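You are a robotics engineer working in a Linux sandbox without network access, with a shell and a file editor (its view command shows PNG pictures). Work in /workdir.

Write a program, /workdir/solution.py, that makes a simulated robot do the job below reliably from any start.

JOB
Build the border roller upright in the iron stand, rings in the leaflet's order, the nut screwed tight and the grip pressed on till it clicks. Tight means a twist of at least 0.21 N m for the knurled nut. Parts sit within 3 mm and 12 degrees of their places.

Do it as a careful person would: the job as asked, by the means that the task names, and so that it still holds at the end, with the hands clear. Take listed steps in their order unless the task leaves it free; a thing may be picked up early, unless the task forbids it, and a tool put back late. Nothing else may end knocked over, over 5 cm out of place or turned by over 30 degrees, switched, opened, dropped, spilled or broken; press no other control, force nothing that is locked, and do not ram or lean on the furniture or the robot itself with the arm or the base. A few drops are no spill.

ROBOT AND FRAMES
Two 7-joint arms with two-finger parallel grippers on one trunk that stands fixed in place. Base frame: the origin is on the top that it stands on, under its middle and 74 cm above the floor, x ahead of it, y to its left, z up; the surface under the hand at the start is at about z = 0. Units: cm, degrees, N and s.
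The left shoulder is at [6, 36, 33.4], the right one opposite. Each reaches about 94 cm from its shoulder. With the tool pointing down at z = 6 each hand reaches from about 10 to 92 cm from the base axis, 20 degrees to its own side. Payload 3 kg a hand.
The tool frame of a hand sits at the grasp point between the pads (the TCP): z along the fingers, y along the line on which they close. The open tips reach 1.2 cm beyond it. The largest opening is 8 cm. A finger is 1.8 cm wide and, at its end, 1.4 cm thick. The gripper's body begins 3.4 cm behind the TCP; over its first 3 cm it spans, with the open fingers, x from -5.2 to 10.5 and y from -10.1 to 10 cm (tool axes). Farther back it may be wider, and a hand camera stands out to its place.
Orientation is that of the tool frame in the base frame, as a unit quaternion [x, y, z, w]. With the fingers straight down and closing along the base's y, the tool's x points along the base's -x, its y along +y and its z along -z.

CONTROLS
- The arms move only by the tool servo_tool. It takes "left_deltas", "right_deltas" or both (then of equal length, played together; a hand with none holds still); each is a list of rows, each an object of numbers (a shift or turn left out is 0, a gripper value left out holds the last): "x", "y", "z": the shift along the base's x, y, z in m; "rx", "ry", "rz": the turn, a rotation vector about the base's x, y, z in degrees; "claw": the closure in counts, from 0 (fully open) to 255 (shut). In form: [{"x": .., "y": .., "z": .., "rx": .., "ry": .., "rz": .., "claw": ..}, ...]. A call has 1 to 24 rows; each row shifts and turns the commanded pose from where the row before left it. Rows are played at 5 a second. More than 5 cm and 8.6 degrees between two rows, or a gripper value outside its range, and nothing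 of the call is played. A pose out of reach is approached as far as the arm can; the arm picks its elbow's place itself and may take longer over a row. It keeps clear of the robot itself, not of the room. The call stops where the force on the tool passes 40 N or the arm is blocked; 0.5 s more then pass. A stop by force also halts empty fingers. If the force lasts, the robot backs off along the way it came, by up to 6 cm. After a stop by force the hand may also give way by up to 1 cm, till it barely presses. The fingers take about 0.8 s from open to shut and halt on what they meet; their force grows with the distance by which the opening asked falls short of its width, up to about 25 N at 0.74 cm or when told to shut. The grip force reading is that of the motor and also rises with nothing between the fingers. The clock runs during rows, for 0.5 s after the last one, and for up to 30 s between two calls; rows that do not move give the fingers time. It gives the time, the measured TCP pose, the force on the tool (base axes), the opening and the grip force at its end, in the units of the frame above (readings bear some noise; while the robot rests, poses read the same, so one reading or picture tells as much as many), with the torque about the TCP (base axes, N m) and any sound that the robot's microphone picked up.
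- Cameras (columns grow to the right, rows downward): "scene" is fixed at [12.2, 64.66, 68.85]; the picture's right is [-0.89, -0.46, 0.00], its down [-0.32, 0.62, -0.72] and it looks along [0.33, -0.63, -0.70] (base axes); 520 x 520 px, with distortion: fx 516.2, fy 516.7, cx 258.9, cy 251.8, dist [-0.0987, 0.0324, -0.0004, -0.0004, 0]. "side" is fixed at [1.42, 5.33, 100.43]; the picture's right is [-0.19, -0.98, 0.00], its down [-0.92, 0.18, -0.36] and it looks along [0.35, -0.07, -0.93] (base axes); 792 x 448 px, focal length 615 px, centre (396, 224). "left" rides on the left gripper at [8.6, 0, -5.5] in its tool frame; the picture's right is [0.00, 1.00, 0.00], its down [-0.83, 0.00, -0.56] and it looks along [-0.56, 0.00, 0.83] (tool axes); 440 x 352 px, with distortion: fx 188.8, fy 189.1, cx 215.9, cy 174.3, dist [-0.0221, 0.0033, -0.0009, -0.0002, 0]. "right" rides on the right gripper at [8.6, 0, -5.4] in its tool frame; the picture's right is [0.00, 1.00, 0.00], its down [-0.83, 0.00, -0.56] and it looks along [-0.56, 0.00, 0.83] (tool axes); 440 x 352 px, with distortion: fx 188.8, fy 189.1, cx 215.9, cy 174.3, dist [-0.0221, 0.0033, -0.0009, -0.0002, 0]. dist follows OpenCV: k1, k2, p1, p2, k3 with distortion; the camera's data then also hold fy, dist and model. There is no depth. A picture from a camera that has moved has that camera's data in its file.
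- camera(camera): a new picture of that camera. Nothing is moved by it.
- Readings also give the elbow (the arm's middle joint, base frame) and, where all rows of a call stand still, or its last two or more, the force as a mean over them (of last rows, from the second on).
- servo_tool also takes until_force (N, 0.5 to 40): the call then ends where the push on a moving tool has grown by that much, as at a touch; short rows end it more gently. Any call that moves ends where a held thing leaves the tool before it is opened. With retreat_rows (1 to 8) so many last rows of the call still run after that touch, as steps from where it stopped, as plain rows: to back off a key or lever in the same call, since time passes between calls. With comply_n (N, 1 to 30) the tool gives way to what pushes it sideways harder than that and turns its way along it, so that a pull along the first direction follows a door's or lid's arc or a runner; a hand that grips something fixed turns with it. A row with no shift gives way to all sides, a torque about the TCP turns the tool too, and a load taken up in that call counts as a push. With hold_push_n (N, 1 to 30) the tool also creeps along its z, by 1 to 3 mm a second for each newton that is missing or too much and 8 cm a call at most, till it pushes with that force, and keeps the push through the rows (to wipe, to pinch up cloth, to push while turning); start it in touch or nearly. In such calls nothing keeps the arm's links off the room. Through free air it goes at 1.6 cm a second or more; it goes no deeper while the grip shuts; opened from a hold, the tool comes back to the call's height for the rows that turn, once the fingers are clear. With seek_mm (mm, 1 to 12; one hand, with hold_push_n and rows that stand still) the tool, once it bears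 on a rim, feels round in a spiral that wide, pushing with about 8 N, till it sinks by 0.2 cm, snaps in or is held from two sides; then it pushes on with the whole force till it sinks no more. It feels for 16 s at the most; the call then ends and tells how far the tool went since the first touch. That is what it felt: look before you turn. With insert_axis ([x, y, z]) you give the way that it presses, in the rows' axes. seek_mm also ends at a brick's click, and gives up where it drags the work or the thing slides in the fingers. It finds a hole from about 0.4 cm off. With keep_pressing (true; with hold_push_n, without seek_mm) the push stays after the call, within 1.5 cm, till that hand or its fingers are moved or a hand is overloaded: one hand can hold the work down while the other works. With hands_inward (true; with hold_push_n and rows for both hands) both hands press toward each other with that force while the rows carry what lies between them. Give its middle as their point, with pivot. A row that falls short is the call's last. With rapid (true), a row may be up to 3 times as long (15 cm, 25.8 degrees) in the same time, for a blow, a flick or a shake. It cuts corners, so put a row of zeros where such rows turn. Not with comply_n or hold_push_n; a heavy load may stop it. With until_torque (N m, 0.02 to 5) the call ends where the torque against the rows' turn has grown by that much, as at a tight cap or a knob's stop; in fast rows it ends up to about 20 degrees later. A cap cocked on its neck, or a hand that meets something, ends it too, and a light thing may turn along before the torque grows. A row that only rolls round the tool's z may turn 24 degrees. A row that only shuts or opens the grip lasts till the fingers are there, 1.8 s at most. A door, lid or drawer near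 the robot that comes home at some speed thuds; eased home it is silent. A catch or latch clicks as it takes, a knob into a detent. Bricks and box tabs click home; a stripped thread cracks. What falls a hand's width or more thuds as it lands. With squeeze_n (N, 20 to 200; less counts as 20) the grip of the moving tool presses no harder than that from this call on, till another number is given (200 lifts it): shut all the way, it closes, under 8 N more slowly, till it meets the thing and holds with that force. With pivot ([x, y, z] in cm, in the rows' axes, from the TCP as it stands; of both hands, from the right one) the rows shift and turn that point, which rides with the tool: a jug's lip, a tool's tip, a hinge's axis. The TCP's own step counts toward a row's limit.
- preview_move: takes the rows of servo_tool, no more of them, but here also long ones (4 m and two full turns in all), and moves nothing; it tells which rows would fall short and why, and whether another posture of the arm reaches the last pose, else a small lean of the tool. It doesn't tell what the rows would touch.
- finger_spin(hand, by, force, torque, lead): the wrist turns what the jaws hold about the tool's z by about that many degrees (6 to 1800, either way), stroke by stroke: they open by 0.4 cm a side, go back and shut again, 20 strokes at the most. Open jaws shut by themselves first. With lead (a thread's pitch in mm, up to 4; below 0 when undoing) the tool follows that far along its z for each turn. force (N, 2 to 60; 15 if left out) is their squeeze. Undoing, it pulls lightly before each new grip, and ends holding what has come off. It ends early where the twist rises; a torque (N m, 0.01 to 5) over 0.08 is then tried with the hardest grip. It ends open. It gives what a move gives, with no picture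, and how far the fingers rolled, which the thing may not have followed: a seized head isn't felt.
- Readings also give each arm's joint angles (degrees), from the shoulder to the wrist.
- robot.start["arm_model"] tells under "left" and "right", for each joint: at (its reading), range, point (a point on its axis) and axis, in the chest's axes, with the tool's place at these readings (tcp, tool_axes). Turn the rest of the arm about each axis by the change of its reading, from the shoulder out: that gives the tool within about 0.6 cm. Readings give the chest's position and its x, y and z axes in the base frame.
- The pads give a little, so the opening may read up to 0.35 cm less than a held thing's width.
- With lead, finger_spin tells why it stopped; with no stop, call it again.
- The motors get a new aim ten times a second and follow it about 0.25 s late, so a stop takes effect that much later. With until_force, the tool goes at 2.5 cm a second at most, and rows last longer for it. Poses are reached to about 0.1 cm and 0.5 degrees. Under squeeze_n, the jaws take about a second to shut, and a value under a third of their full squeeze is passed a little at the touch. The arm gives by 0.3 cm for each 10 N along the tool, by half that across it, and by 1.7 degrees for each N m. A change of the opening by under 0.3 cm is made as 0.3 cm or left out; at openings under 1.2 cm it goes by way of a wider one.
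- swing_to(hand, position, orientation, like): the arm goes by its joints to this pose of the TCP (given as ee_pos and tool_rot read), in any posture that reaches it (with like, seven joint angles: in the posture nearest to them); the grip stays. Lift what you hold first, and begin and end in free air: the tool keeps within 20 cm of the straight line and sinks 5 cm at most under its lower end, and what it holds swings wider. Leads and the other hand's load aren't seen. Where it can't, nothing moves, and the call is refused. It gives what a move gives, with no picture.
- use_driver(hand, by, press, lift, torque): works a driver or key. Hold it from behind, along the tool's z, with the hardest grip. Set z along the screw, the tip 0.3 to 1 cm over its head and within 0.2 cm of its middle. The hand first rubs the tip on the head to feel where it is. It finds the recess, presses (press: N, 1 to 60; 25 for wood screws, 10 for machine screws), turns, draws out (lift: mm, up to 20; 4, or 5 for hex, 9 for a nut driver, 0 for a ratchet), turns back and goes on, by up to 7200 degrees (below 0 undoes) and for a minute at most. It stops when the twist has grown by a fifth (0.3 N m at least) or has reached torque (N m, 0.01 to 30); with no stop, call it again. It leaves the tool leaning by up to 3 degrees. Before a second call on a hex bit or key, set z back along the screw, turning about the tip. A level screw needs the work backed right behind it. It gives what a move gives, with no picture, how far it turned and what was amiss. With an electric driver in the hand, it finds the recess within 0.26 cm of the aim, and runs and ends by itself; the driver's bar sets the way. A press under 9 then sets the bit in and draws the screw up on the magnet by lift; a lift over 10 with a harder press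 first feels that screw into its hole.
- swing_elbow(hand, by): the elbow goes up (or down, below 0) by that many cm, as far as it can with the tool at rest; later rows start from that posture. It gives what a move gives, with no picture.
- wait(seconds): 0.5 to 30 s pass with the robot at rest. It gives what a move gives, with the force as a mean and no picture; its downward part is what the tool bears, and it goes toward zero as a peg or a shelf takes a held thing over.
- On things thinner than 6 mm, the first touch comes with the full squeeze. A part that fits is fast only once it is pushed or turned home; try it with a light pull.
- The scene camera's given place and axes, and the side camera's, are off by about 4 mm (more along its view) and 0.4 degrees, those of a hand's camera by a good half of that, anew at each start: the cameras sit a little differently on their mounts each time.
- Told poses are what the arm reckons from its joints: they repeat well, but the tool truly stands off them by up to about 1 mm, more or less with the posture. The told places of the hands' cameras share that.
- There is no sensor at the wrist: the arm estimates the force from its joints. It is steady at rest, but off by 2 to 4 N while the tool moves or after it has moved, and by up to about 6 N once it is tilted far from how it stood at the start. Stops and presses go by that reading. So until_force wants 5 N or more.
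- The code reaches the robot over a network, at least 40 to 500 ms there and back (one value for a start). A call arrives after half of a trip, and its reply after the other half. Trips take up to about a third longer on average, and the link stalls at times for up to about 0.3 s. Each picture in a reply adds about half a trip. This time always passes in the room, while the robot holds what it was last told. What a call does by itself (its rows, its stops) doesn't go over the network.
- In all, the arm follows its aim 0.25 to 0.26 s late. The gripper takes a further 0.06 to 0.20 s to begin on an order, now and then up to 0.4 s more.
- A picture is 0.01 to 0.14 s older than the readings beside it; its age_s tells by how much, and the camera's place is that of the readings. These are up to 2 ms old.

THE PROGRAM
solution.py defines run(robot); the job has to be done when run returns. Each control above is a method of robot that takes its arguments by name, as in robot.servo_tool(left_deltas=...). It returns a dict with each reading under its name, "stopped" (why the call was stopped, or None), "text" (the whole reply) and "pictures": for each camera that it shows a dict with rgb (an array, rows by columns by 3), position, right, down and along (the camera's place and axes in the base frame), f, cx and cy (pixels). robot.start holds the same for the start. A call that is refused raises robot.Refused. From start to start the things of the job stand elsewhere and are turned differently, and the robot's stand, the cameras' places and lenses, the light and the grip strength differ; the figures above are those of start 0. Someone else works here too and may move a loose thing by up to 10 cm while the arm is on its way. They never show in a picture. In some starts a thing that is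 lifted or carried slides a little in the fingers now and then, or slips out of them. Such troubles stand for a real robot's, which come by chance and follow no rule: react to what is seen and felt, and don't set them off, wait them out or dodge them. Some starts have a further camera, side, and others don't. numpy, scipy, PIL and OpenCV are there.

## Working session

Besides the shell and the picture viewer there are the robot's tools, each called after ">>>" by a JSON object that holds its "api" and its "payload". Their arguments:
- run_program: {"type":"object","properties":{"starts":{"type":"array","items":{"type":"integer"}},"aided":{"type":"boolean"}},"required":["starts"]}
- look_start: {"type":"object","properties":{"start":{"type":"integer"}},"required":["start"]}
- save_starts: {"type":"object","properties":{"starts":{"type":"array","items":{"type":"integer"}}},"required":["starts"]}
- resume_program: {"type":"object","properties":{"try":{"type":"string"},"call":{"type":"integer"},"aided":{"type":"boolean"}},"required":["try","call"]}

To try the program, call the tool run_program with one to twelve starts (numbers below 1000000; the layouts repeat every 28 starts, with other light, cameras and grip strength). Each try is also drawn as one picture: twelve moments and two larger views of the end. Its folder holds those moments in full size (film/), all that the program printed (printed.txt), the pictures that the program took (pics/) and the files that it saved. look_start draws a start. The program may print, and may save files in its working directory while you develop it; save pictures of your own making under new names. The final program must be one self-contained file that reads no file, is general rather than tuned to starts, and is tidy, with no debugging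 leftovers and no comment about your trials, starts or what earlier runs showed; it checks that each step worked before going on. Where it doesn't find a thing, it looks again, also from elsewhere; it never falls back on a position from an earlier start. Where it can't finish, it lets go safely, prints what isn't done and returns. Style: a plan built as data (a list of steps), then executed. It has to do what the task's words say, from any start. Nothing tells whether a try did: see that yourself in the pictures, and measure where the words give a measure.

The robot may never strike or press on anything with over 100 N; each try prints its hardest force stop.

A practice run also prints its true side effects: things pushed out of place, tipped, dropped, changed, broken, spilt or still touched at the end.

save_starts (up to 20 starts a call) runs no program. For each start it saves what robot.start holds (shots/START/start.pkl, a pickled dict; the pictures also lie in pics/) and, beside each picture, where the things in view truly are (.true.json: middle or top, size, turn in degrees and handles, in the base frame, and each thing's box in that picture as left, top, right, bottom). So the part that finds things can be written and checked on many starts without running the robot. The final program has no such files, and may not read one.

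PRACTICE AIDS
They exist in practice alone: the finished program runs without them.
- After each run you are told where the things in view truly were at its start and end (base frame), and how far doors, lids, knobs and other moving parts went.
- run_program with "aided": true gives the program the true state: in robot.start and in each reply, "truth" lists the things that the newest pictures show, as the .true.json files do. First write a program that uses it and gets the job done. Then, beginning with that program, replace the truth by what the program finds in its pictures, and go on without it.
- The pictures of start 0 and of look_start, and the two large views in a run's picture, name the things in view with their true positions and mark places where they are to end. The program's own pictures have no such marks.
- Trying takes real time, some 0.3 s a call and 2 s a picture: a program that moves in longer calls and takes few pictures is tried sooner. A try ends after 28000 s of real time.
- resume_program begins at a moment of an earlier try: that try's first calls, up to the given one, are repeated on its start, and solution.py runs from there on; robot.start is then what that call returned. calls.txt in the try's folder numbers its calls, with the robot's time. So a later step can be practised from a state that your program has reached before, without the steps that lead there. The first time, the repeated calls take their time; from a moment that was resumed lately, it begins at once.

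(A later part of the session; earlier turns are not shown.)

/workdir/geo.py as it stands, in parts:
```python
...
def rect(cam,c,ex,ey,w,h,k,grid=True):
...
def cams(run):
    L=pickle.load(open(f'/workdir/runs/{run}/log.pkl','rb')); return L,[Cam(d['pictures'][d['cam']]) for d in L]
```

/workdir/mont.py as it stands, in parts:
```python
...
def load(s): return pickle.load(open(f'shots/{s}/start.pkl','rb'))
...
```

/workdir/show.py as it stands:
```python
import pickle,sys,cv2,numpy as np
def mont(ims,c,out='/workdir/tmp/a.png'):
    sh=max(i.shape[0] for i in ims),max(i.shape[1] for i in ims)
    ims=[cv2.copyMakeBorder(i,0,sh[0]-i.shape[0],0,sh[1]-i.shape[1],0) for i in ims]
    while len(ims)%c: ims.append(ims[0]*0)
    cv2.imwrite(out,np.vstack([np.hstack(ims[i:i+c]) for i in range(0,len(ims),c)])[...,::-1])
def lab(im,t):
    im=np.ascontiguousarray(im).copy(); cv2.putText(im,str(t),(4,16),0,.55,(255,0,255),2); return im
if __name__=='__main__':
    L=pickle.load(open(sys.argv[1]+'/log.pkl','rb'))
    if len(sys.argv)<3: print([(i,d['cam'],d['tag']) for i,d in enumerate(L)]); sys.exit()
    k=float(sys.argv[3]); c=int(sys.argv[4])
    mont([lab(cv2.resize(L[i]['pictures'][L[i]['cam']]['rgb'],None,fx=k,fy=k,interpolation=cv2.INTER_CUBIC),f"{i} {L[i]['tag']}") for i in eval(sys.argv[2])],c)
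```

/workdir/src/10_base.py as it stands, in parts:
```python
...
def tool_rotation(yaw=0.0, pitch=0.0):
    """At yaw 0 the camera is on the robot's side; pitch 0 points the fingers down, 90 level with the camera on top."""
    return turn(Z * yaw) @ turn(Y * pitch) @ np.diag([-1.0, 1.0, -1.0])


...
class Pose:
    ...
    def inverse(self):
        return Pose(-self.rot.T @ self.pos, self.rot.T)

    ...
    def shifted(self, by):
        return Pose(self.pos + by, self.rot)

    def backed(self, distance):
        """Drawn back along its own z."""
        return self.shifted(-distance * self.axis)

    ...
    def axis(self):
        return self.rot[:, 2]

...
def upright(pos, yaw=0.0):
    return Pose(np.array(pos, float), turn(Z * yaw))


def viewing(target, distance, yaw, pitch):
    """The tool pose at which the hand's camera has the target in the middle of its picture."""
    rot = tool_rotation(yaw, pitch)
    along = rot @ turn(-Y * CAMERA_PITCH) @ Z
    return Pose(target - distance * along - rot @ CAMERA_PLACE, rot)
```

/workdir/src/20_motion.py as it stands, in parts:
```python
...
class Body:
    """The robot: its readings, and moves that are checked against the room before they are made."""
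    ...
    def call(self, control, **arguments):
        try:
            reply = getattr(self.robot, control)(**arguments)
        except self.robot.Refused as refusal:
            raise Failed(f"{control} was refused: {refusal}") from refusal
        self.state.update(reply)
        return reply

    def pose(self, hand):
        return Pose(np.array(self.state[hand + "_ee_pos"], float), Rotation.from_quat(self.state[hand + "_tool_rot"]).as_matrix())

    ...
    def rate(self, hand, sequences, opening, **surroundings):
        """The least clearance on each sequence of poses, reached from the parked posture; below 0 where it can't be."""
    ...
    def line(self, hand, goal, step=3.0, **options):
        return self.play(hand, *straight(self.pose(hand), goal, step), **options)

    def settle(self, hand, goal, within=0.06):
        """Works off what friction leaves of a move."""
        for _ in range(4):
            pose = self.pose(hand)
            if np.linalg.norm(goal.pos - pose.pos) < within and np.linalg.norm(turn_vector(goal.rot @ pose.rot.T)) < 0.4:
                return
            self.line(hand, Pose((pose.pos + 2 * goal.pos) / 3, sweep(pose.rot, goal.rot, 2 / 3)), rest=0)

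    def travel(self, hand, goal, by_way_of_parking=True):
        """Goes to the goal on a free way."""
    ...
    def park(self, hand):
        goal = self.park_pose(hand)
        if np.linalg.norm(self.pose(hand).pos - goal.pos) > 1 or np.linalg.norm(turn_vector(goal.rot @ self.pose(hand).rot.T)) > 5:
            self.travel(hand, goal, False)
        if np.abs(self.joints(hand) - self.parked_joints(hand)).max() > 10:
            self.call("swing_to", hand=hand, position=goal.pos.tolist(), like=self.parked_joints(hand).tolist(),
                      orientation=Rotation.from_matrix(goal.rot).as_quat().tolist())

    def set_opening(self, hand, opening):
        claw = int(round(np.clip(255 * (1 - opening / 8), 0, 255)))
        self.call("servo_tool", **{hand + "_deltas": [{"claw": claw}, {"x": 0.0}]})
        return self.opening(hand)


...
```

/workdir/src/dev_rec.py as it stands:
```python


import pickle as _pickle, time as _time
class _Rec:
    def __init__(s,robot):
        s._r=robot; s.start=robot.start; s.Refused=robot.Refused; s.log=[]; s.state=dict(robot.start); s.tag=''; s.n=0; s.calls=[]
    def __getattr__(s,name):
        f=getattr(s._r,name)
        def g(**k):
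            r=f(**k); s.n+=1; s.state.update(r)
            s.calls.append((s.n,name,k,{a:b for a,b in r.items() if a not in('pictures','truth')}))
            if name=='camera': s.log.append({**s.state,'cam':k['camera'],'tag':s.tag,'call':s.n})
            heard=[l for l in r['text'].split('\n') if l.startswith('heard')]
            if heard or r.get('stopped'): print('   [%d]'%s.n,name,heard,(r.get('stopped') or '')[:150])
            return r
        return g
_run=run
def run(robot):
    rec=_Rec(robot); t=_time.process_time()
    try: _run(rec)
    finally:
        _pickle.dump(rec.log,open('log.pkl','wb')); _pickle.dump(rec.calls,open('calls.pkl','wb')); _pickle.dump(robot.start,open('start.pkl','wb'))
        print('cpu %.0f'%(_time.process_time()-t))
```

```bash
cd /workdir && cat e5.py && cat runs/010_start0/printed.txt | cut -c1-600 && cat runs/011_start0/printed.txt | cut -c1-300; ls runs/010_start0; tail -15 runs/010_start0/calls.txt
```

```text
np.set_printoptions(precision=2,suppress=True,linewidth=200)
def pic(b,c,tag):
    b.robot.tag=tag; return b.call('camera',camera=c)
def tru(b,*names): return [(t['name'],t['centre'],t['yaw'],t['tilt']) for t in b.state['truth'] if t['name'] in names]
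def short(r): return ' | '.join(l for l in r['text'].split('\n') if not l.startswith(('left','chest','right_elbow','right_joint')))
def run(robot):
    robot.start['arm_model']=_pickle.load(open('/workdir/runs/009_start0/start.pkl','rb'))['arm_model']
    robot.start.update(robot.wait(seconds=.5))
    b=Body(robot); h='right'; N=('knurled nut','iron stand','roller spindle')
    P=b.pose(h); b.line(h,P.shifted(-3.2*Z),step=.3,until_force=5); print(b.pose(h).pos,tru(b,*N)); pic(b,h,'touch')
    r=b.call('servo_tool',right_deltas=[{'x':0.}]*3,hold_push_n=5); print(short(r),tru(b,*N))
    for i in range(4):
        r=b.call('finger_spin',hand=h,by=720,force=15,torque=.3,lead=1.5); print(short(r),tru(b,*N)); pic(b,h,'spin')
   [2] servo_tool [] stopped in row 12 (right hand): the force on the tool changed by as much as was asked; the commanded pose now lies on the row's line, as far along as 
[37.01 -1.99 22.12] [('iron stand', [37.0, -2.0, 2.5], -90.0, 0), ('roller spindle', [37.0, -2.0, 12.1], -90.0, 0), ('knurled nut', [37.0, -2.0, 21.2], 0.0, 0)]
clock: 462.9 | right_ee_pos: [37.04, -1.95, 22.12] | right_tool_rot: [-0.266, 0.964, 0.001, -0.001] | right_force: [-0.1, -1.8, 4.6] | right_mean force: [-0.01, -1.68, 3.86] | right_moment: [0.01, 0.14, 0.13] | right_width: 2.91 | right_finger_force: 24.9 | right joints allow a turn about the tool's z of: [100.0, -220.0] [('iron stand', [37.0, -2.0, 2.5], -90.0, 0), ('roller spindle', [37.0, -2.0, 12.1], -90.0, 0), ('knurled nut', [37.1, -1.9, 21.2], 0.0, 0)]
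clock: 513.5 | right_ee_pos: [37.03, -1.98, 21.88] | right_tool_rot: [-0.264, 0.965, -0.002, 0.002] | right_force: [0.5, -0.3, 0.1] | right_mean force: [0.43, -0.41, 0.11] | right_moment: [0.03, -0.05, 0.14] | right_width: 4.53 | right_finger_force: 0.1 | fingers rolled: 720.0 | strokes: 5 [('iron stand', [37.0, -2.0, 2.5], -90.0, 0), ('roller spindle', [37.0, -2.0, 12.1], -92.0, 0), ('knurled nut', [37.0, -2.0, 21.0], 1.0, 0)]
clock: 565.1 | right_ee_pos: [37.0, -1.95, 21.59] | right_tool_rot: [-0.265, 0.964, -0.002, -0.006] | right_force: [-0.4, -1.1, 1.5] | right_mean force: [-0.48, -1.02, 1.51] | right_moment: [-0.02, -0.12, 0.03] | right_width: 4.53 | right_finger_force: 0.1 | fingers rolled: 720.0 | strokes: 5 [('iron stand', [37.0, -2.0, 2.5], -90.0, 0), ('roller spindle', [37.0, -2.0, 12.1], -92.0, 0), ('knurled nut', [37.0, -2.0, 20.7], 1.0, 0)]
clock: 616.8 | right_ee_pos: [37.07, -1.93, 21.31] | right_tool_rot: [-0.263, 0.965, 0.003, -0.007] | right_force: [-0.4, -0.8, 0.6] | right_mean force: [-0.53, -0.86, 0.64] | right_moment: [-0.07, -0.09, 0.07] | right_width: 4.53 | right_finger_force: 0.1 | fingers rolled: 720.0 | strokes: 5 [('iron stand', [37.0, -2.0, 2.5], -90.0, 0), ('roller spindle', [37.0, -2.0, 12.1], -92.0, 0), ('knurled nut', [37.0, -2.0, 20.5], 1.0, 0)]
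clock: 678.0 | right_ee_pos: [37.04, -2.01, 21.23] | right_tool_rot: [-0.265, 0.964, 0.005, -0.006] | right_force: [-0.4, -1.3, 0.4] | right_mean force: [-0.32, -1.3, 0.49] | right_moment: [0.15, -0.1, 0.1] | right_width: 4.56 | right_finger_force: 0.0 | fingers rolled: 720.0 | strokes: 5 [('iron stand', [37.0, -2.0, 2.5], -90.0, 0), ('roller spindle', [37.0, -2.0, 12.1], -93.0, 0), ('knurled nut', [37.0, -2.0, 20.5], -39.0, 0)]
cpu 0
start yaw -149.5 [-0.06, -0.09, 0.07] 0.1 4.53 [(2.5, -90.0), (12.1, -92.0), (20.5, 1.0)]
free cw yaw -155.5 [0.01, -0.16, 0.07] 0.0 4.53 [(2.5, -90.0), (12.1, -92.0), (20.5, 1.0)]
free cw yaw -161.4 [-0.02, -0.23, 0.16] 0.0 4.53 [(2.5, -90.0), (12.1, -92.0), (20.5, 1.0)]
free cw yaw -167.4 [0.18, -0.04, 0.07] 0.1 4.53 [(2.5, -90.0), (12.1, -92.0), (20.5, 1.0)]
free ccw yaw -143.5 [-0.13, -0.1, 0.11] 0.1 4.53 [(2.5, -90.0), (12.1, -92.0), (20.5, 1.0)]
free ccw yaw -119.5 [-0.13, 0.01, 0.17] 0.1 4.53 [(2.5, -90.0), (12.1, -92.0), (20.5, 1.0)]
free cw yaw -123.4 [-0.09, -0.19, 0.18] 0.1 4.53 [(2.5, -90.0), (12.1, -92.0), (20.5, 1.0)]
shut yaw -123.4 [-0.08, -0.19, 0.17] 25.1 2.91 [(2.5, -90.0), (12.1, -92.0), (20.5, 2.0)]
turn yaw -128.9 [-0.11, -0.17, 0.39] 25.1 2.91 [(2.5, -90.0), (12.1, -93.0), (20.5, -4.0)]
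turn yaw -135.3 [0.08, -0.07, 0.33] 24.9 2.91 [(2.5, -90.0), (12.1, -93.0), (20.5, -5.0)]
turn yaw -141.2 [-0.04, -0.07, 0.42] 25.2 2.91 [(2.5, -90.0), (12.1, -93.0), (20.5, -5.0)]
turn yaw -147.1 [-0.03, 0.03, 0.32] 24.8 2.88 [(2.5, -90.0), (12.1, -93.0), (20.5, -6.0)]
turn yaw -153.1 [-0.16, -0.02, 0.32] 25.4 2.91 [(2.5, -90.0), (12.1, -93.0), (20.5, -6.0)]
turn yaw -158.9 [-0.09, -0.07, 0.36] 25.6 2.94 [(2.5, -90.0), (12.1, -93.0), (20.5, -7.0)]
turn yaw -165.2 [-0.12, -0.16, 0.3] 24.8 2.94 [(2.5, -90.0), (12.1, -93.0), (20.5, -8.0)]
turn yaw -171.3 [-0.17, 0.02, 0.13] 25.4 2.94 [(2.5, -90.0), (12.1, -93.0), (20.5, -8.0)]
turn yaw -176.9 [0.02, -0.06, 0.27] 25.0 2.91 [(2.5, -90.0), (12.1, -93.0), (20.5, -8.0)]
turn yaw 176.8 [-0.17, -0.19, 0.2] 24.8 2.88 [(2.5, -90.0), (12.1, -93.0), (20.5, -9.0)]
turn yaw 170.7 [-0.13, -0.08, 0.22] 25.3 2.91 [(2.5, -90.0), (12.1, -93.0), (20.5, -9.0)]
turn yaw 164.8 [-0.15, -0.11, 0.38] 25.1 2.88 [(2.5, -90.0), (12.1, -93.0), (20.5, -10.0)]
turn yaw 158.9 [-0.12, -0.12, 0.42] 25.3 2.91 [(2.5, -90.0), (12.1, -93.0), (20.5, -10.0)]
turn yaw 153.3 [0.03, -0.12, 0.47] 25.6 2.94 [(2.5, -90.0), (12.1, -93.0), (20.5, -10.0)]
turn yaw 146.9 [-0.14, -0.22, 0.37] 24.8 2.94 [(2.5, -90.0), (12.1, -93.0), (20.5, -10.0)]
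turn yaw 140.7 [-0.08, -0.1, 0.32] 24.7 2.94 [(2.5, -90.0), (12.1, -93.0), (20.5, -10.0)]
cpu 0
calls.pkl
calls.txt
film
film.png
log.pkl
pics
printed.txt
solution.py
start.pkl
323 456.1 s servo_tool
324 457.0 s servo_tool
325 457.1 s camera
326 458.4 s wait
327 461.4 s servo_tool
328 461.5 s camera
329 462.9 s servo_tool
330 513.5 s finger_spin
331 513.7 s camera
332 565.1 s finger_spin
333 565.2 s camera
334 616.8 s finger_spin
335 616.9 s camera
336 678.0 s finger_spin
337 678.1 s camera
```

```bash
cd /workdir && cat > e7.py <<'EOF'
np.set_printoptions(precision=2,suppress=True,linewidth=200)
def tru(b,*names): return [(t['centre'][2],t['yaw']) for t in b.state['truth'] if t['name'] in names]
def short(r): return ' | '.join(l for l in r['text'].split('\n') if not l.startswith(('left','chest','right_elbow','right_joint','right_tool','right_force','right_finger')))
def run(robot):
    robot.start['arm_model']=_pickle.load(open('/workdir/runs/009_start0/start.pkl','rb'))['arm_model']
    robot.start.update(robot.wait(seconds=.5))
    b=Body(robot); h='right'; N=('knurled nut','roller spindle')
    print([t for t in b.state['truth'] if t['name']=='knurled nut'])
    for tq in (.1,.15,.2,.23,.26,.29):
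        r=b.call('finger_spin',hand=h,by=180,force=25,torque=tq,lead=1.25); print(tq,short(r),tru(b,*N)); print({k:v for k,v in r.items() if not k.startswith(('left','right','chest','text','truth'))})
EOF
cat src/10_base.py src/20_motion.py e7.py src/dev_rec.py > solution.py
```

```text
(no output)
```

>>> {"api": "resume_program", "payload": {"try": "010_start0", "call": 335, "aided": true}}

```text
start 0: the program ran to its end; ended at 710 s after 7 calls; force stops 0; side effects: none; picture: runs/012_start0/film.png
truly, at the start (base frame, cm): iron stand middle [37.0, -2.0, 2.5], turned -90.0 degrees; roller spindle middle [47.5, 23.0, 2.2], turned -97.0 degrees; metal flange middle [37.2, 16.1, 1.0], turned -170.0 degrees; bar ring middle [46.9, -6.4, 1.2], turned 97.0 degrees; wooden spacer middle [24.2, 30.6, 1.0], turned -148.0 degrees; dot ring middle [17.6, 12.8, 0.6], turned 71.0 degrees; wooden spacer middle [50.3, 5.4, 1.0], turned -49.0 degrees; leaf ring middle [21.4, -11.9, 1.1], turned 56.0 degrees; wooden spacer middle [36.5, -32.7, 1.0], turned -91.0 degrees; diamond ring middle [33.4, 28.5, 1.2], turned -77.0 degrees; wooden spacer middle [37.4, -23.9, 1.0], turned 81.0 degrees; cross ring middle [46.3, -36.3, 1.2], turned 79.0 degrees; metal flange middle [28.9, -32.2, 1.0], turned -122.0 degrees; knurled nut middle [37.0, -18.4, 1.1], turned -1.0 degrees; wooden grip middle [35.1, -40.6, 1.9], turned 129.0 degrees; border roller leaflet middle [64.2, -2.0, 13.3], turned -90.0 degrees
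truly, at the end (base frame, cm): iron stand middle [37.0, -2.0, 2.5], turned -90.0 degrees; roller spindle middle [37.0, -2.0, 12.1], turned -91.0 degrees; metal flange middle [36.9, -2.0, 9.6], turned -180.0 degrees; bar ring middle [37.0, -2.0, 10.6], turned 89.0 degrees; wooden spacer middle [37.0, -2.0, 11.6], turned -179.0 degrees; dot ring middle [37.0, -2.0, 12.6], turned 88.0 degrees; wooden spacer middle [37.0, -2.0, 13.6], turned 90.0 degrees; leaf ring middle [37.0, -2.0, 14.6], turned 179.0 degrees; wooden spacer middle [37.0, -2.0, 15.6], turned -91.0 degrees; diamond ring middle [37.0, -2.0, 16.6], turned -1.0 degrees; wooden spacer middle [37.0, -2.0, 17.6], turned 88.0 degrees; cross ring middle [37.0, -2.0, 18.6], turned 89.0 degrees; metal flange middle [36.9, -2.0, 19.6], turned -92.0 degrees; knurled nut middle [37.0, -2.0, 20.5], turned -20.0 degrees; wooden grip middle [35.1, -40.6, 1.9], turned 129.0 degrees; border roller board middle [37.0, -2.0, 0.8], turned -90.0 degrees
0, 'strokes': 2, 'pictures': {}}
   [3] finger_spin [] the twist at the wrist rose to the torque asked for
0.15 clock: 642.9 | right_ee_pos: [37.1, -1.95, 21.32] | right_mean force: [-0.44, -0.98, 0.37] | right_moment: [-0.06, -0.07, 0.13] | right_width: 4.53 | fingers rolled: 2.0 | strokes: 2 | stopped: the twist at the wrist rose to the torque asked for [(12.1, -89.0), (20.5, -12.0)]
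{'stopped': 'the twist at the wrist rose to the torque asked for', 'clock': 642.9, 'fingers rolled': 2.0, 'strokes': 2, 'pictures': {}}
   [4] finger_spin [] the twist at the wrist rose to the torque asked for
0.2 clock: 655.5 | right_ee_pos: [37.1, -1.97, 21.28] | right_mean force: [-1.18, -1.12, 0.93] | right_moment: [-0.05, -0.09, 0.15] | right_width: 4.59 | fingers rolled: 2.0 | strokes: 2 | stopped: the twist at the wrist rose to the torque asked for [(12.1, -89.0), (20.5, -13.0)]
{'stopped': 'the twist at the wrist rose to the torque asked for', 'clock': 655.5, 'fingers rolled': 2.0, 'strokes': 2, 'pictures': {}}
   [5] finger_spin [] the twist at the wrist rose to the torque asked for
0.23 clock: 668.0 | right_ee_pos: [37.07, -1.97, 21.26] | right_mean force: [-1.14, -1.31, 0.78] | right_moment: [-0.05, -0.2, 0.1] | right_width: 4.53 | fingers rolled: 16.0 | strokes: 2 | stopped: the twist at the wrist rose to the torque asked for [(12.1, -90.0), (20.5, -16.0)]
{'stopped': 'the twist at the wrist rose to the torque asked for', 'clock': 668.0, 'fingers rolled': 16.0, 'strokes': 2, 'pictures': {}}
   [6] finger_spin [] the twist at the wrist rose to the torque asked for
0.26 clock: 687.0 | right_ee_pos: [37.05, -1.97, 21.23] | right_mean force: [-0.21, -0.4, 1.41] | right_moment: [-0.14, -0.11, 0.17] | right_width: 4.53 | fingers rolled: 7.0 | strokes: 2 | stopped: the twist at the wrist rose to the torque asked for [(12.1, -89.0), (20.5, -18.0)]
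{'stopped': 'the twist at the wrist rose to the torque asked for', 'clock': 687.0, 'fingers rolled': 7.0, 'strokes': 2, 'pictures': {}}
   [7] finger_spin [] the twist at the wrist rose to the torque asked for
0.29 clock: 709.9 | right_ee_pos: [36.99, -1.99, 21.23] | right_mean force: [-0.23, -1.4, 0.6] | right_moment: [-0.05, -0.06, 0.09] | right_width: 4.59 | fingers rolled: 18.0 | strokes: 2 | stopped: the twist at the wrist rose to the torque asked for [(12.1, -91.0), (20.5, -20.0)]
{'stopped': 'the twist at the wrist rose to the torque asked for', 'clock': 709.9, 'fingers rolled': 18.0, 'strokes': 2, 'pictures': {}}
cpu 0
```

```bash
cd /workdir && head -4 runs/012_start0/printed.txt | cut -c1-700; cat > e7.py <<'EOF'
np.set_printoptions(precision=2,suppress=True,linewidth=200)
def tru(b,*names): return [(t['centre'][2],t['yaw']) for t in b.state['truth'] if t['name'] in names]
def run(robot):
    robot.start['arm_model']=_pickle.load(open('/workdir/runs/009_start0/start.pkl','rb'))['arm_model']
    robot.start.update(robot.wait(seconds=.5))
    b=Body(robot); h='right'; N=('knurled nut','roller spindle')
    for tq in (.3,.3,.35,.35,.4,.4,.5,.5,.7,.7):
        r=b.call('finger_spin',hand=h,by=200,force=25,torque=tq,lead=1.25); print(tq,r['clock'],r['right_ee_pos'][2],r['fingers rolled'],r['strokes'],tru(b,*N))
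EOF
cat src/10_base.py src/20_motion.py e7.py src/dev_rec.py > solution.py
```

```text
[{'name': 'knurled nut', 'centre': [37.0, -2.0, 20.5], 'size': [3.0, 3.0, 1.0], 'yaw': 1.0, 'tilt': 0, 'foot_top_z': [20.0, 21.0]}]
   [2] finger_spin [] the twist at the wrist rose to the torque asked for
0.1 clock: 630.3 | right_ee_pos: [37.09, -1.92, 21.33] | right_mean force: [0.58, 0.27, 0.29] | right_moment: [-0.11, -0.02, 0.04] | right_width: 4.53 | fingers rolled: 2.0 | strokes: 2 | stopped: the twist at the wrist rose to the torque asked for [(12.1, -89.0), (20.5, -6.0)]
{'stopped': 'the twist at the wrist rose to the torque asked for', 'clock': 630.3, 'fingers rolled': 2.0, 'strokes': 2, 'pictures': {}}
```

>>> {"api": "resume_program", "payload": {"try": "010_start0", "call": 335, "aided": true}}

```text
start 0: the program ran to its end; ended at 843 s after 11 calls; force stops 0; side effects: none; picture: runs/013_start0/film.png
truly, at the start (base frame, cm): iron stand middle [37.0, -2.0, 2.5], turned -90.0 degrees; roller spindle middle [47.5, 23.0, 2.2], turned -97.0 degrees; metal flange middle [37.2, 16.1, 1.0], turned -170.0 degrees; bar ring middle [46.9, -6.4, 1.2], turned 97.0 degrees; wooden spacer middle [24.2, 30.6, 1.0], turned -148.0 degrees; dot ring middle [17.6, 12.8, 0.6], turned 71.0 degrees; wooden spacer middle [50.3, 5.4, 1.0], turned -49.0 degrees; leaf ring middle [21.4, -11.9, 1.1], turned 56.0 degrees; wooden spacer middle [36.5, -32.7, 1.0], turned -91.0 degrees; diamond ring middle [33.4, 28.5, 1.2], turned -77.0 degrees; wooden spacer middle [37.4, -23.9, 1.0], turned 81.0 degrees; cross ring middle [46.3, -36.3, 1.2], turned 79.0 degrees; metal flange middle [28.9, -32.2, 1.0], turned -122.0 degrees; knurled nut middle [37.0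, -18.4, 1.1], turned -1.0 degrees; wooden grip middle [35.1, -40.6, 1.9], turned 129.0 degrees; border roller leaflet middle [64.2, -2.0, 13.3], turned -90.0 degrees
truly, at the end (base frame, cm): iron stand middle [37.0, -2.0, 2.5], turned -91.0 degrees; roller spindle middle [37.0, -2.0, 12.1], turned -93.0 degrees; metal flange middle [36.9, -2.0, 9.6], turned 178.0 degrees; bar ring middle [37.0, -2.0, 10.6], turned 86.0 degrees; wooden spacer middle [37.0, -2.0, 11.6], turned 178.0 degrees; dot ring middle [37.0, -2.0, 12.6], turned 85.0 degrees; wooden spacer middle [37.0, -2.0, 13.6], turned 87.0 degrees; leaf ring middle [37.0, -2.0, 14.6], turned 176.0 degrees; wooden spacer middle [37.0, -2.0, 15.6], turned -93.0 degrees; diamond ring middle [37.0, -2.0, 16.6], turned -3.0 degrees; wooden spacer middle [37.0, -2.0, 17.6], turned 85.0 degrees; cross ring middle [37.0, -2.0, 18.6], turned 86.0 degrees; metal flange middle [37.0, -2.0, 19.6], turned -95.0 degrees; knurled nut middle [37.0, -2.0, 20.5], turned -64.0 degrees; wooden grip middle [35.1, -40.6, 1.9], turned 129.0 degrees; border roller board middle [37.0, -2.0, 0.8], turned -90.0 degrees
   [2] finger_spin [] the twist at the wrist rose to the torque asked for
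0.3 633.4 21.32 37.0 2 [(12.1, -89.0), (20.5, -8.0)]
   [3] finger_spin [] the twist at the wrist rose to the torque asked for
0.3 647.2 21.25 29.0 2 [(12.1, -89.0), (20.5, -13.0)]
   [4] finger_spin [] it turns too hard, or the strokes slip, at about 0.30 N m
0.35 683.2 21.23 180.0 4 [(12.1, -93.0), (20.5, -23.0)]
0.35 703.6 21.27 200.0 3 [(12.1, -93.0), (20.5, -36.0)]
0.4 725.0 21.27 200.0 3 [(12.1, -93.0), (20.5, -40.0)]
0.4 746.4 21.22 200.0 3 [(12.1, -93.0), (20.5, -42.0)]
   [8] finger_spin [] it turns too hard, or the strokes slip, at about 0.33 N m
0.5 775.5 21.3 160.0 4 [(12.1, -89.0), (20.5, -40.0)]
   [9] finger_spin [] it turns too hard, or the strokes slip, at about 0.35 N m
0.5 804.9 21.27 113.0 4 [(12.1, -93.0), (20.5, -43.0)]
0.7 823.5 21.21 200.0 3 [(12.1, -93.0), (20.5, -64.0)]
0.7 842.8 21.22 200.0 3 [(12.1, -93.0), (20.5, -64.0)]
cpu 0
```

```bash
cd /workdir && python3 show.py runs/005_start0 && python3 - <<'EOF'
from geo import *
from show import *
L,C=cams('005_start0')
t=[t for t in L[15]['truth'] if t['name']=='wooden grip'][0]; print(t)
a=np.radians(t['yaw']); ex=np.array([np.cos(a),np.sin(a),0]); ey=np.array([np.sin(a),-np.cos(a),0])
mont([rect(C[i],t['centre'],ex,ey,9,6,60) for i in (15,16)]+[cv2.resize(C[i].rgb,None,fx=1.2,fy=1.2) for i in (15,16)],2)
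EOF
```

```text
[(0, 'left', ''), (1, 'left', 'sp7'), (2, 'left', 'spb7'), (3, 'left', 'sp0'), (4, 'left', 'spb0'), (5, 'left', 'sp-7'), (6, 'left', 'spb-7'), (7, 'left', 'l'), (8, 'scene', ''), (9, 'side', ''), (10, 'left', 'flange'), (11, 'left', 'ring'), (12, 'left', 'l'), (13, 'right', 'r'), (14, 'right', 'nut'), (15, 'right', 'grip'), (16, 'right', 'grip2'), (17, 'right', 'r'), (18, 'right', 'stand'), (19, 'right', 'stand2'), (20, 'scene', ''), (21, 'side', ''), (22, 'right', 'leaf'), (23, 'right', 'leaf'), (24, 'right', 'leaf'), (25, 'right', 'leaf'), (26, 'right', 'leaf')]
{'name': 'wooden grip', 'centre': [35.1, -40.6, 1.9], 'size': [2.6, 2.6, 5.6], 'yaw': 129.0, 'tilt': 90, 'foot_top_z': [0.6, 3.2]}
```

View /workdir/tmp/a.png

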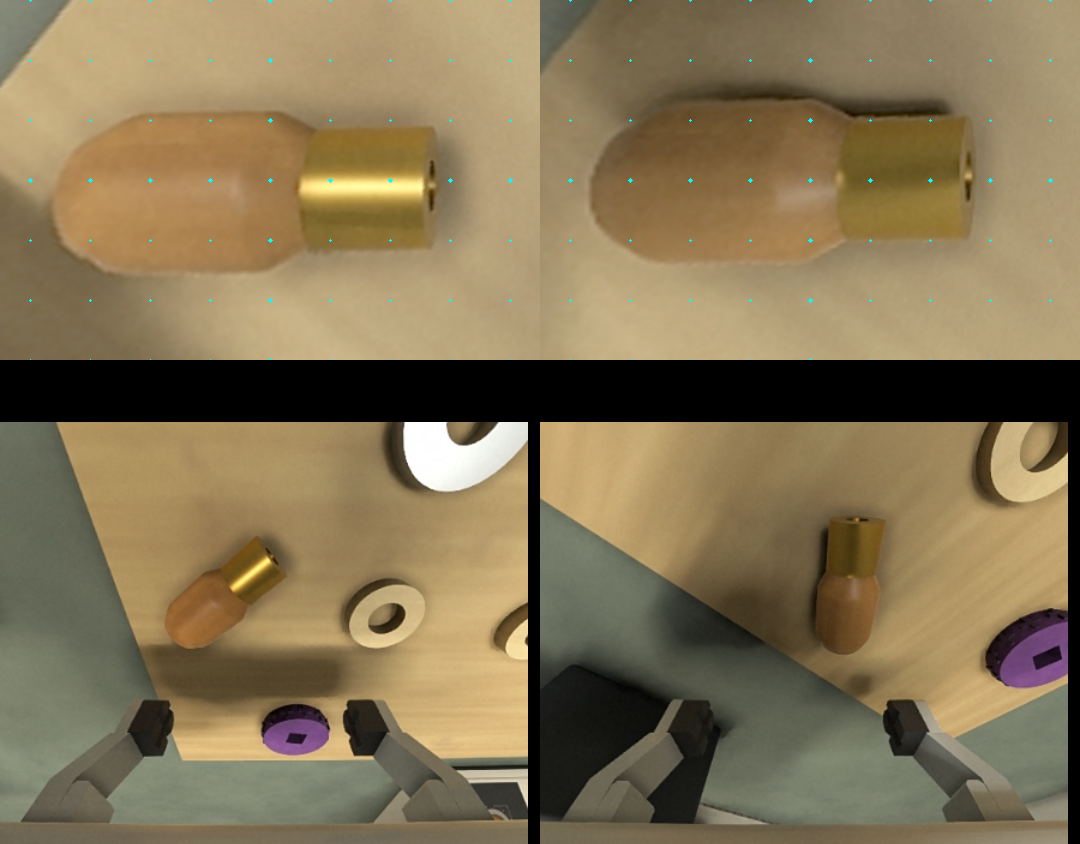

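```bash
cd /workdir && cat > e8.py <<'EOF'
np.set_printoptions(precision=2,suppress=True,linewidth=200)
def pic(b,c,tag):
    b.robot.tag=tag; return b.call('camera',camera=c)
def tru(b,*names): return [(t['centre'],t['yaw'],t['tilt']) for t in b.state['truth'] if t['name'] in names]
def run(robot):
    robot.start['arm_model']=_pickle.load(open('/workdir/runs/009_start0/start.pkl','rb'))['arm_model']
    robot.start.update(robot.wait(seconds=.5))
    b=Body(robot); h='right'; N=('wooden grip','roller spindle')
    b.room.leaflet=upright([54.7,-2,0],-90); b.room.board=np.array([37.,-2])
    sx,sy=37.,-2.
    b.line(h,b.pose(h).shifted(8*Z))
    b.room.things=lambda:[(sx,sy,7,1.6),(sx,sy,3.4,4.4),(sx,sy,2.5,20),(sx,sy,1.5,22.6)]
    for hh,yaw in (('left',30),('right',-30)):
        for p,d in ((0,12),(40,12),(-30,12)):
            b.travel(hh,viewing(np.array([sx,sy,21.]),d+2,-yaw,p)); pic(b,hh,'nut on')
        b.park(hh)
    d=np.array([np.cos(np.radians(129)),np.sin(np.radians(129)),0]); c=np.array([35.1,-40.6,1.9])
    # grip frame: origin at the mouth, z toward the dome
    D=Pose(c+2.7*d,np.array([np.cross(Z,d),-Z,-d]).T); D=Pose(D.pos,np.array([np.cross(D.rot[:,1],D.rot[:,2]),D.rot[:,1],D.rot[:,2]]).T)
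    best=[]
    for flip in (0,180):
        for p in (-45,-30,-15,0,15,30,45):
            G=Pose(c-1.0*d+.15*Z,tool_rotation(129+flip,p)); v=b.rate(h,[[G.backed(8),G]],4.4)[0]; H=G.inverse()@D
            opts=[upright([sx,sy,23.],y)@H.inverse() for y in range(0,360,15)]
            sc=b.rate(h,[[o.shifted(6*Z),o.shifted(-2*Z)] for o in opts],3,things=[(sx,sy,2.5,20)])
            print(flip,p,'%.1f'%v,np.round(sc,0).astype(int)); best.append((min(v,3)+min(sc.max(),3)-abs(p-(-30 if flip==0 else 30))/100,G,H,opts,sc))
    _,G,H,opts,sc=max(best,key=lambda e:e[0]); O=opts[int(np.argmax([min(v,3)+o.axis[0]*.1+o.axis[1]*.1 for v,o in zip(sc,opts)]))]
    b.set_opening(h,4.4); b.travel(h,G.backed(8)); pic(b,h,'hover grip'); b.line(h,G); b.settle(h,G); print(b.set_opening(h,0)); pic(b,h,'gripped grip'); H2=b.pose(h).inverse()@D
    b.line(h,G.backed(8)); pic(b,h,'lifted grip'); print(tru(b,*N))
    b.travel(h,O.shifted(6*Z)); pic(b,h,'above grip'); b.line(h,O.shifted(1*Z)); b.settle(h,O.shifted(1*Z)); pic(b,h,'near grip'); print(O.pos,O.axis,tru(b,*N))
    b.travel('left',viewing(np.array([sx,sy,23.]),16,-80,-35)); pic(b,'left','obs')
    print('calls',robot.n)
    for i in range(2):
        st=b.line(h,O.shifted(-3*Z),step=.3,until_force=5); print(b.pose(h).pos-O.pos,b.state['right_force'],tru(b,*N)); pic(b,'left','obs')
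    for f in (8,12,16,20):
        r=b.call('servo_tool',right_deltas=[{'x':0.}]*6,hold_push_n=f,insert_axis=[0,0,-1]); print(f,b.pose(h).pos-O.pos,b.state['right_force'],tru(b,*N)); pic(b,'left','obs')
EOF
cat src/10_base.py src/20_motion.py e8.py src/dev_rec.py > solution.py
```

```text
(no output)
```

>>> {"api": "resume_program", "payload": {"try": "010_start0", "call": 337, "aided": true}}

```text
start 0: the program crashed; ended at 681 s after 2 calls; force stops 0; side effects: none; picture: runs/014_start0/film.png
truly, at the start (base frame, cm): iron stand middle [37.0, -2.0, 2.5], turned -90.0 degrees; roller spindle middle [47.5, 23.0, 2.2], turned -97.0 degrees; metal flange middle [37.2, 16.1, 1.0], turned -170.0 degrees; bar ring middle [46.9, -6.4, 1.2], turned 97.0 degrees; wooden spacer middle [24.2, 30.6, 1.0], turned -148.0 degrees; dot ring middle [17.6, 12.8, 0.6], turned 71.0 degrees; wooden spacer middle [50.3, 5.4, 1.0], turned -49.0 degrees; leaf ring middle [21.4, -11.9, 1.1], turned 56.0 degrees; wooden spacer middle [36.5, -32.7, 1.0], turned -91.0 degrees; diamond ring middle [33.4, 28.5, 1.2], turned -77.0 degrees; wooden spacer middle [37.4, -23.9, 1.0], turned 81.0 degrees; cross ring middle [46.3, -36.3, 1.2], turned 79.0 degrees; metal flange middle [28.9, -32.2, 1.0], turned -122.0 degrees; knurled nut middle [37.0, -18.4, 1.1], turned -1.0 degrees; wooden grip middle [35.1, -40.6, 1.9], turned 129.0 degrees; border roller leaflet middle [64.2, -2.0, 13.3], turned -90.0 degrees
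truly, at the end (base frame, cm): iron stand middle [37.0, -2.0, 2.5], turned -90.0 degrees; roller spindle middle [37.0, -2.0, 12.1], turned -93.0 degrees; metal flange middle [36.9, -2.0, 9.6], turned 179.0 degrees; bar ring middle [37.0, -2.0, 10.6], turned 88.0 degrees; wooden spacer middle [37.0, -2.0, 11.6], turned 180.0 degrees; dot ring middle [37.0, -2.0, 12.6], turned 86.0 degrees; wooden spacer middle [37.0, -2.0, 13.6], turned 88.0 degrees; leaf ring middle [37.0, -2.0, 14.6], turned 177.0 degrees; wooden spacer middle [37.0, -2.0, 15.6], turned -92.0 degrees; diamond ring middle [37.0, -2.0, 16.6], turned -2.0 degrees; wooden spacer middle [37.0, -2.0, 17.6], turned 87.0 degrees; cross ring middle [37.0, -2.0, 18.6], turned 87.0 degrees; metal flange middle [37.0, -2.0, 19.6], turned -93.0 degrees; knurled nut middle [37.0, -2.0, 20.5], turned -39.0 degrees; wooden grip middle [35.1, -40.6, 1.9], turned 129.0 degrees; border roller board middle [37.0, -2.0, 0.8], turned -90.0 degrees
cpu 1
Traceback (most recent call last):
  File "solution.py", line 517, in run
    try: _run(rec)
         ~~~~^^^^^
  File "solution.py", line 476, in run
    b.travel(hh,viewing(np.array([sx,sy,21.]),d+2,-yaw,p)); pic(b,hh,'nut on')
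    ~~~~~~~~^^^^^^^^^^^^^^^^^^^^^^^^^^^^^^^^^^^^^^^^^^^^^^
  File "solution.py", line 426, in travel
    return self.travel(hand, goal, False)
           ~~~~~~~~~~~^^^^^^^^^^^^^^^^^^^
  File "solution.py", line 428, in travel
    raise Failed(f"no free way for the {hand} hand")
<run_path>.Failed: no free way for the left hand
```

```bash
cd /workdir && python3 - <<'EOF'
s=open('e8.py').read()
s=s.replace("for hh,yaw in (('left',30),('right',-30)):","for hh,yaw in (('right',-30),('left',30)):")
s=s.replace("            b.travel(hh,viewing(np.array([sx,sy,21.]),d+2,-yaw,p)); pic(b,hh,'nut on')","""            try: b.travel(hh,viewing(np.array([sx,sy,21.]),d+2,-yaw,p)); pic(b,hh,'nut on')
            except Failed as e: print(hh,p,e)""")
s=s.replace("    b.travel('left',viewing(np.array([sx,sy,23.]),16,-80,-35)); pic(b,'left','obs')","""    for dd in (16,20,25):
        try: b.travel('left',viewing(np.array([sx,sy,23.]),dd,-80,-35)); pic(b,'left','obs'); break
        except Failed as e: print(e)""")
open('e8.py','w').write(s)
EOF
cat src/10_base.py src/20_motion.py e8.py src/dev_rec.py > solution.py
```

```text
(no output)
```

>>> {"api": "resume_program", "payload": {"try": "010_start0", "call": 337, "aided": true}}

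```text
start 0: the program ran to its end; ended at 747 s after 49 calls; force stops 0; side effects: roller grip is still touched; picture: runs/015_start0/film.png
truly, at the start (base frame, cm): iron stand middle [37.0, -2.0, 2.5], turned -90.0 degrees; roller spindle middle [47.5, 23.0, 2.2], turned -97.0 degrees; metal flange middle [37.2, 16.1, 1.0], turned -170.0 degrees; bar ring middle [46.9, -6.4, 1.2], turned 97.0 degrees; wooden spacer middle [24.2, 30.6, 1.0], turned -148.0 degrees; dot ring middle [17.6, 12.8, 0.6], turned 71.0 degrees; wooden spacer middle [50.3, 5.4, 1.0], turned -49.0 degrees; leaf ring middle [21.4, -11.9, 1.1], turned 56.0 degrees; wooden spacer middle [36.5, -32.7, 1.0], turned -91.0 degrees; diamond ring middle [33.4, 28.5, 1.2], turned -77.0 degrees; wooden spacer middle [37.4, -23.9, 1.0], turned 81.0 degrees; cross ring middle [46.3, -36.3, 1.2], turned 79.0 degrees; metal flange middle [28.9, -32.2, 1.0], turned -122.0 degrees; knurled nut middle [37.0, -18.4, 1.1], turned -1.0 degrees; wooden grip middle [35.1, -40.6, 1.9], turned 129.0 degrees; border roller leaflet middle [64.2, -2.0, 13.3], turned -90.0 degrees
truly, at the end (base frame, cm): iron stand middle [37.0, -2.0, 2.5], turned -90.0 degrees; roller spindle middle [37.0, -2.0, 12.1], turned -93.0 degrees; metal flange middle [36.9, -2.0, 9.6], turned 179.0 degrees; bar ring middle [37.0, -2.0, 10.6], turned 88.0 degrees; wooden spacer middle [37.0, -2.0, 11.6], turned 180.0 degrees; dot ring middle [37.0, -2.0, 12.6], turned 86.0 degrees; wooden spacer middle [37.0, -2.0, 13.6], turned 88.0 degrees; leaf ring middle [37.0, -2.0, 14.6], turned 177.0 degrees; wooden spacer middle [37.0, -2.0, 15.6], turned -92.0 degrees; diamond ring middle [37.0, -2.0, 16.6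], turned -2.0 degrees; wooden spacer middle [37.0, -2.0, 17.6], turned 87.0 degrees; cross ring middle [37.0, -2.0, 18.6], turned 87.0 degrees; metal flange middle [36.9, -2.0, 19.6], turned -93.0 degrees; knurled nut middle [37.0, -2.0, 20.5], turned -39.0 degrees; wooden grip middle [37.0, -2.0, 23.9], turned -91.0 degrees; border roller board middle [37.0, -2.0, 0.8], turned -90.0 degrees
0 -45 -4.1 [ 6  6  6  6  6  6  6  6  6  6  6  6  6  6  6  6  6  6  6 -9 -9 -9  6  6]
0 -30 -1.2 [ 5  5  5  5  5  5  5  5  5  5  5  5  5  5  5  5  5  5  5 -9 -3  2  5  5]
0 -15 -9.0 [ 3  3  3  3  3  3  3  3  3  3  3  3  3  3  3  3  3  3  3  3  3 -9  3  3]
0 0 -9.0 [ 2  2  2  2  2  2  2  2  2  2  2  2  2  2  2  2  2  2  2  2  2 -9  0  2]
0 15 -9.0 [ 1  1  1  1  1  1  1  1  1  1  1  1  1  1  1  1  1  1 -9 -9 -9 -9 -9  1]
0 30 -9.0 [-1 -1 -1 -1 -1 -1 -1 -1 -1 -1 -9 -9 -1 -1 -1 -1 -1 -1 -1 -9 -9 -9 -1 -1]
0 45 -9.0 [-2 -2 -2 -2 -2 -2 -2 -2 -2 -9 -9 -9 -9 -2 -2 -2 -2 -2 -2 -2 -9 -9 -2 -2]
180 -45 -9.0 [-9 -9 -9 -9 -3 -3 -3 -5 -9 -9 -9 -9 -9 -9 -9 -9 -3 -3 -9 -9 -9 -9 -9 -9]
180 -30 -9.0 [-9 -9 -4 -4 -4 -4 -4 -9 -4 -9 -9 -9 -9 -9 -9 -9 -9 -4 -9 -9 -9 -9 -9 -9]
180 -15 -9.0 [-9 -1 -1 -1 -1 -1 -9 -9 -1 -1 -1 -9 -9 -9 -9 -9 -9 -9 -9 -9 -9 -9 -9 -9]
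180 0 -9.0 [ 0  2  2  2  2  2  2  2  0  2  2  0 -4 -4 -6 -7 -9 -9 -9 -9 -9 -9 -9 -9]
180 15 1.3 [ 4  4  4  4  4  4  4  4  4  4  4 -1 -5 -5 -6 -6 -5 -2  0 -9 -9 -9 -9 -9]
180 30 -0.3 [-9  5  5  5  5  5  5  5  5  5  5 -3 -7 -7 -7 -8 -6 -3 -1  2 -9 -9 -9 -9]
180 45 -1.7 [ 7  7  7  7  7  7  7  7  7  7  7  4 -8 -7 -7 -6 -5 -2  0  4  4 -9 -9 -9]
2.48
[([37.0, -2.0, 12.1], -93.0, 0), ([36.4, -42.3, 9.6], -11.0, 90)]
[37.   -2.15 26.7 ] [ 0.    0.97 -0.26] [([37.0, -2.0, 12.1], -93.0, 0), ([36.9, -2.0, 26.8], -90.0, 0)]
calls 37
   [38] servo_tool [] stopped in row 12 (right hand): the force on the tool changed by as much as was asked; the commanded pose now lies on the row's line, as far along as 
[-0.05  0.02 -1.72] [-1.1, -0.8, 2.0] [([37.0, -2.0, 12.1], -92.0, 0), ([36.9, -2.0, 24.0], -90.0, 0)]
   [40] servo_tool ['heard: snap'] stopped in row 2 (right hand): the force on the tool changed by as much as was asked; the commanded pose now lies on the row's line, as far along as t
[-0.04  0.02 -1.83] [0.1, 0.6, -2.0] [([37.0, -2.0, 12.1], -92.0, 0), ([37.0, -2.0, 23.9], -91.0, 0)]
8 [-0.02  0.02 -1.84] [-0.5, 0.2, 7.2] [([37.0, -2.0, 12.1], -92.0, 0), ([37.0, -2.0, 23.9], -91.0, 0)]
12 [-0.01  0.02 -1.84] [-0.5, 0.4, 10.7] [([37.0, -2.0, 12.1], -92.0, 0), ([37.0, -2.0, 23.9], -91.0, 0)]
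16 [-0.01  0.02 -1.85] [-0.9, 0.2, 17.5] [([37.0, -2.0, 12.1], -93.0, 0), ([37.0, -2.0, 23.9], -91.0, 0)]
20 [-0.01  0.02 -1.87] [-0.9, 0.3, 20.6] [([37.0, -2.0, 12.1], -93.0, 0), ([37.0, -2.0, 23.9], -91.0, 0)]
cpu 2
```

```bash
cd /workdir && python3 show.py runs/015_start0 && python3 show.py runs/015_start0 "[0,1,2,3,4,5,6,7,8,9,10,11,12,13,17]" 0.8 4
```

```text
[(0, 'right', 'nut on'), (1, 'right', 'nut on'), (2, 'right', 'nut on'), (3, 'left', 'nut on'), (4, 'left', 'nut on'), (5, 'left', 'nut on'), (6, 'right', 'hover grip'), (7, 'right', 'gripped grip'), (8, 'right', 'lifted grip'), (9, 'right', 'above grip'), (10, 'right', 'near grip'), (11, 'left', 'obs'), (12, 'left', 'obs'), (13, 'left', 'obs'), (14, 'left', 'obs'), (15, 'left', 'obs'), (16, 'left', 'obs'), (17, 'left', 'obs')]
```

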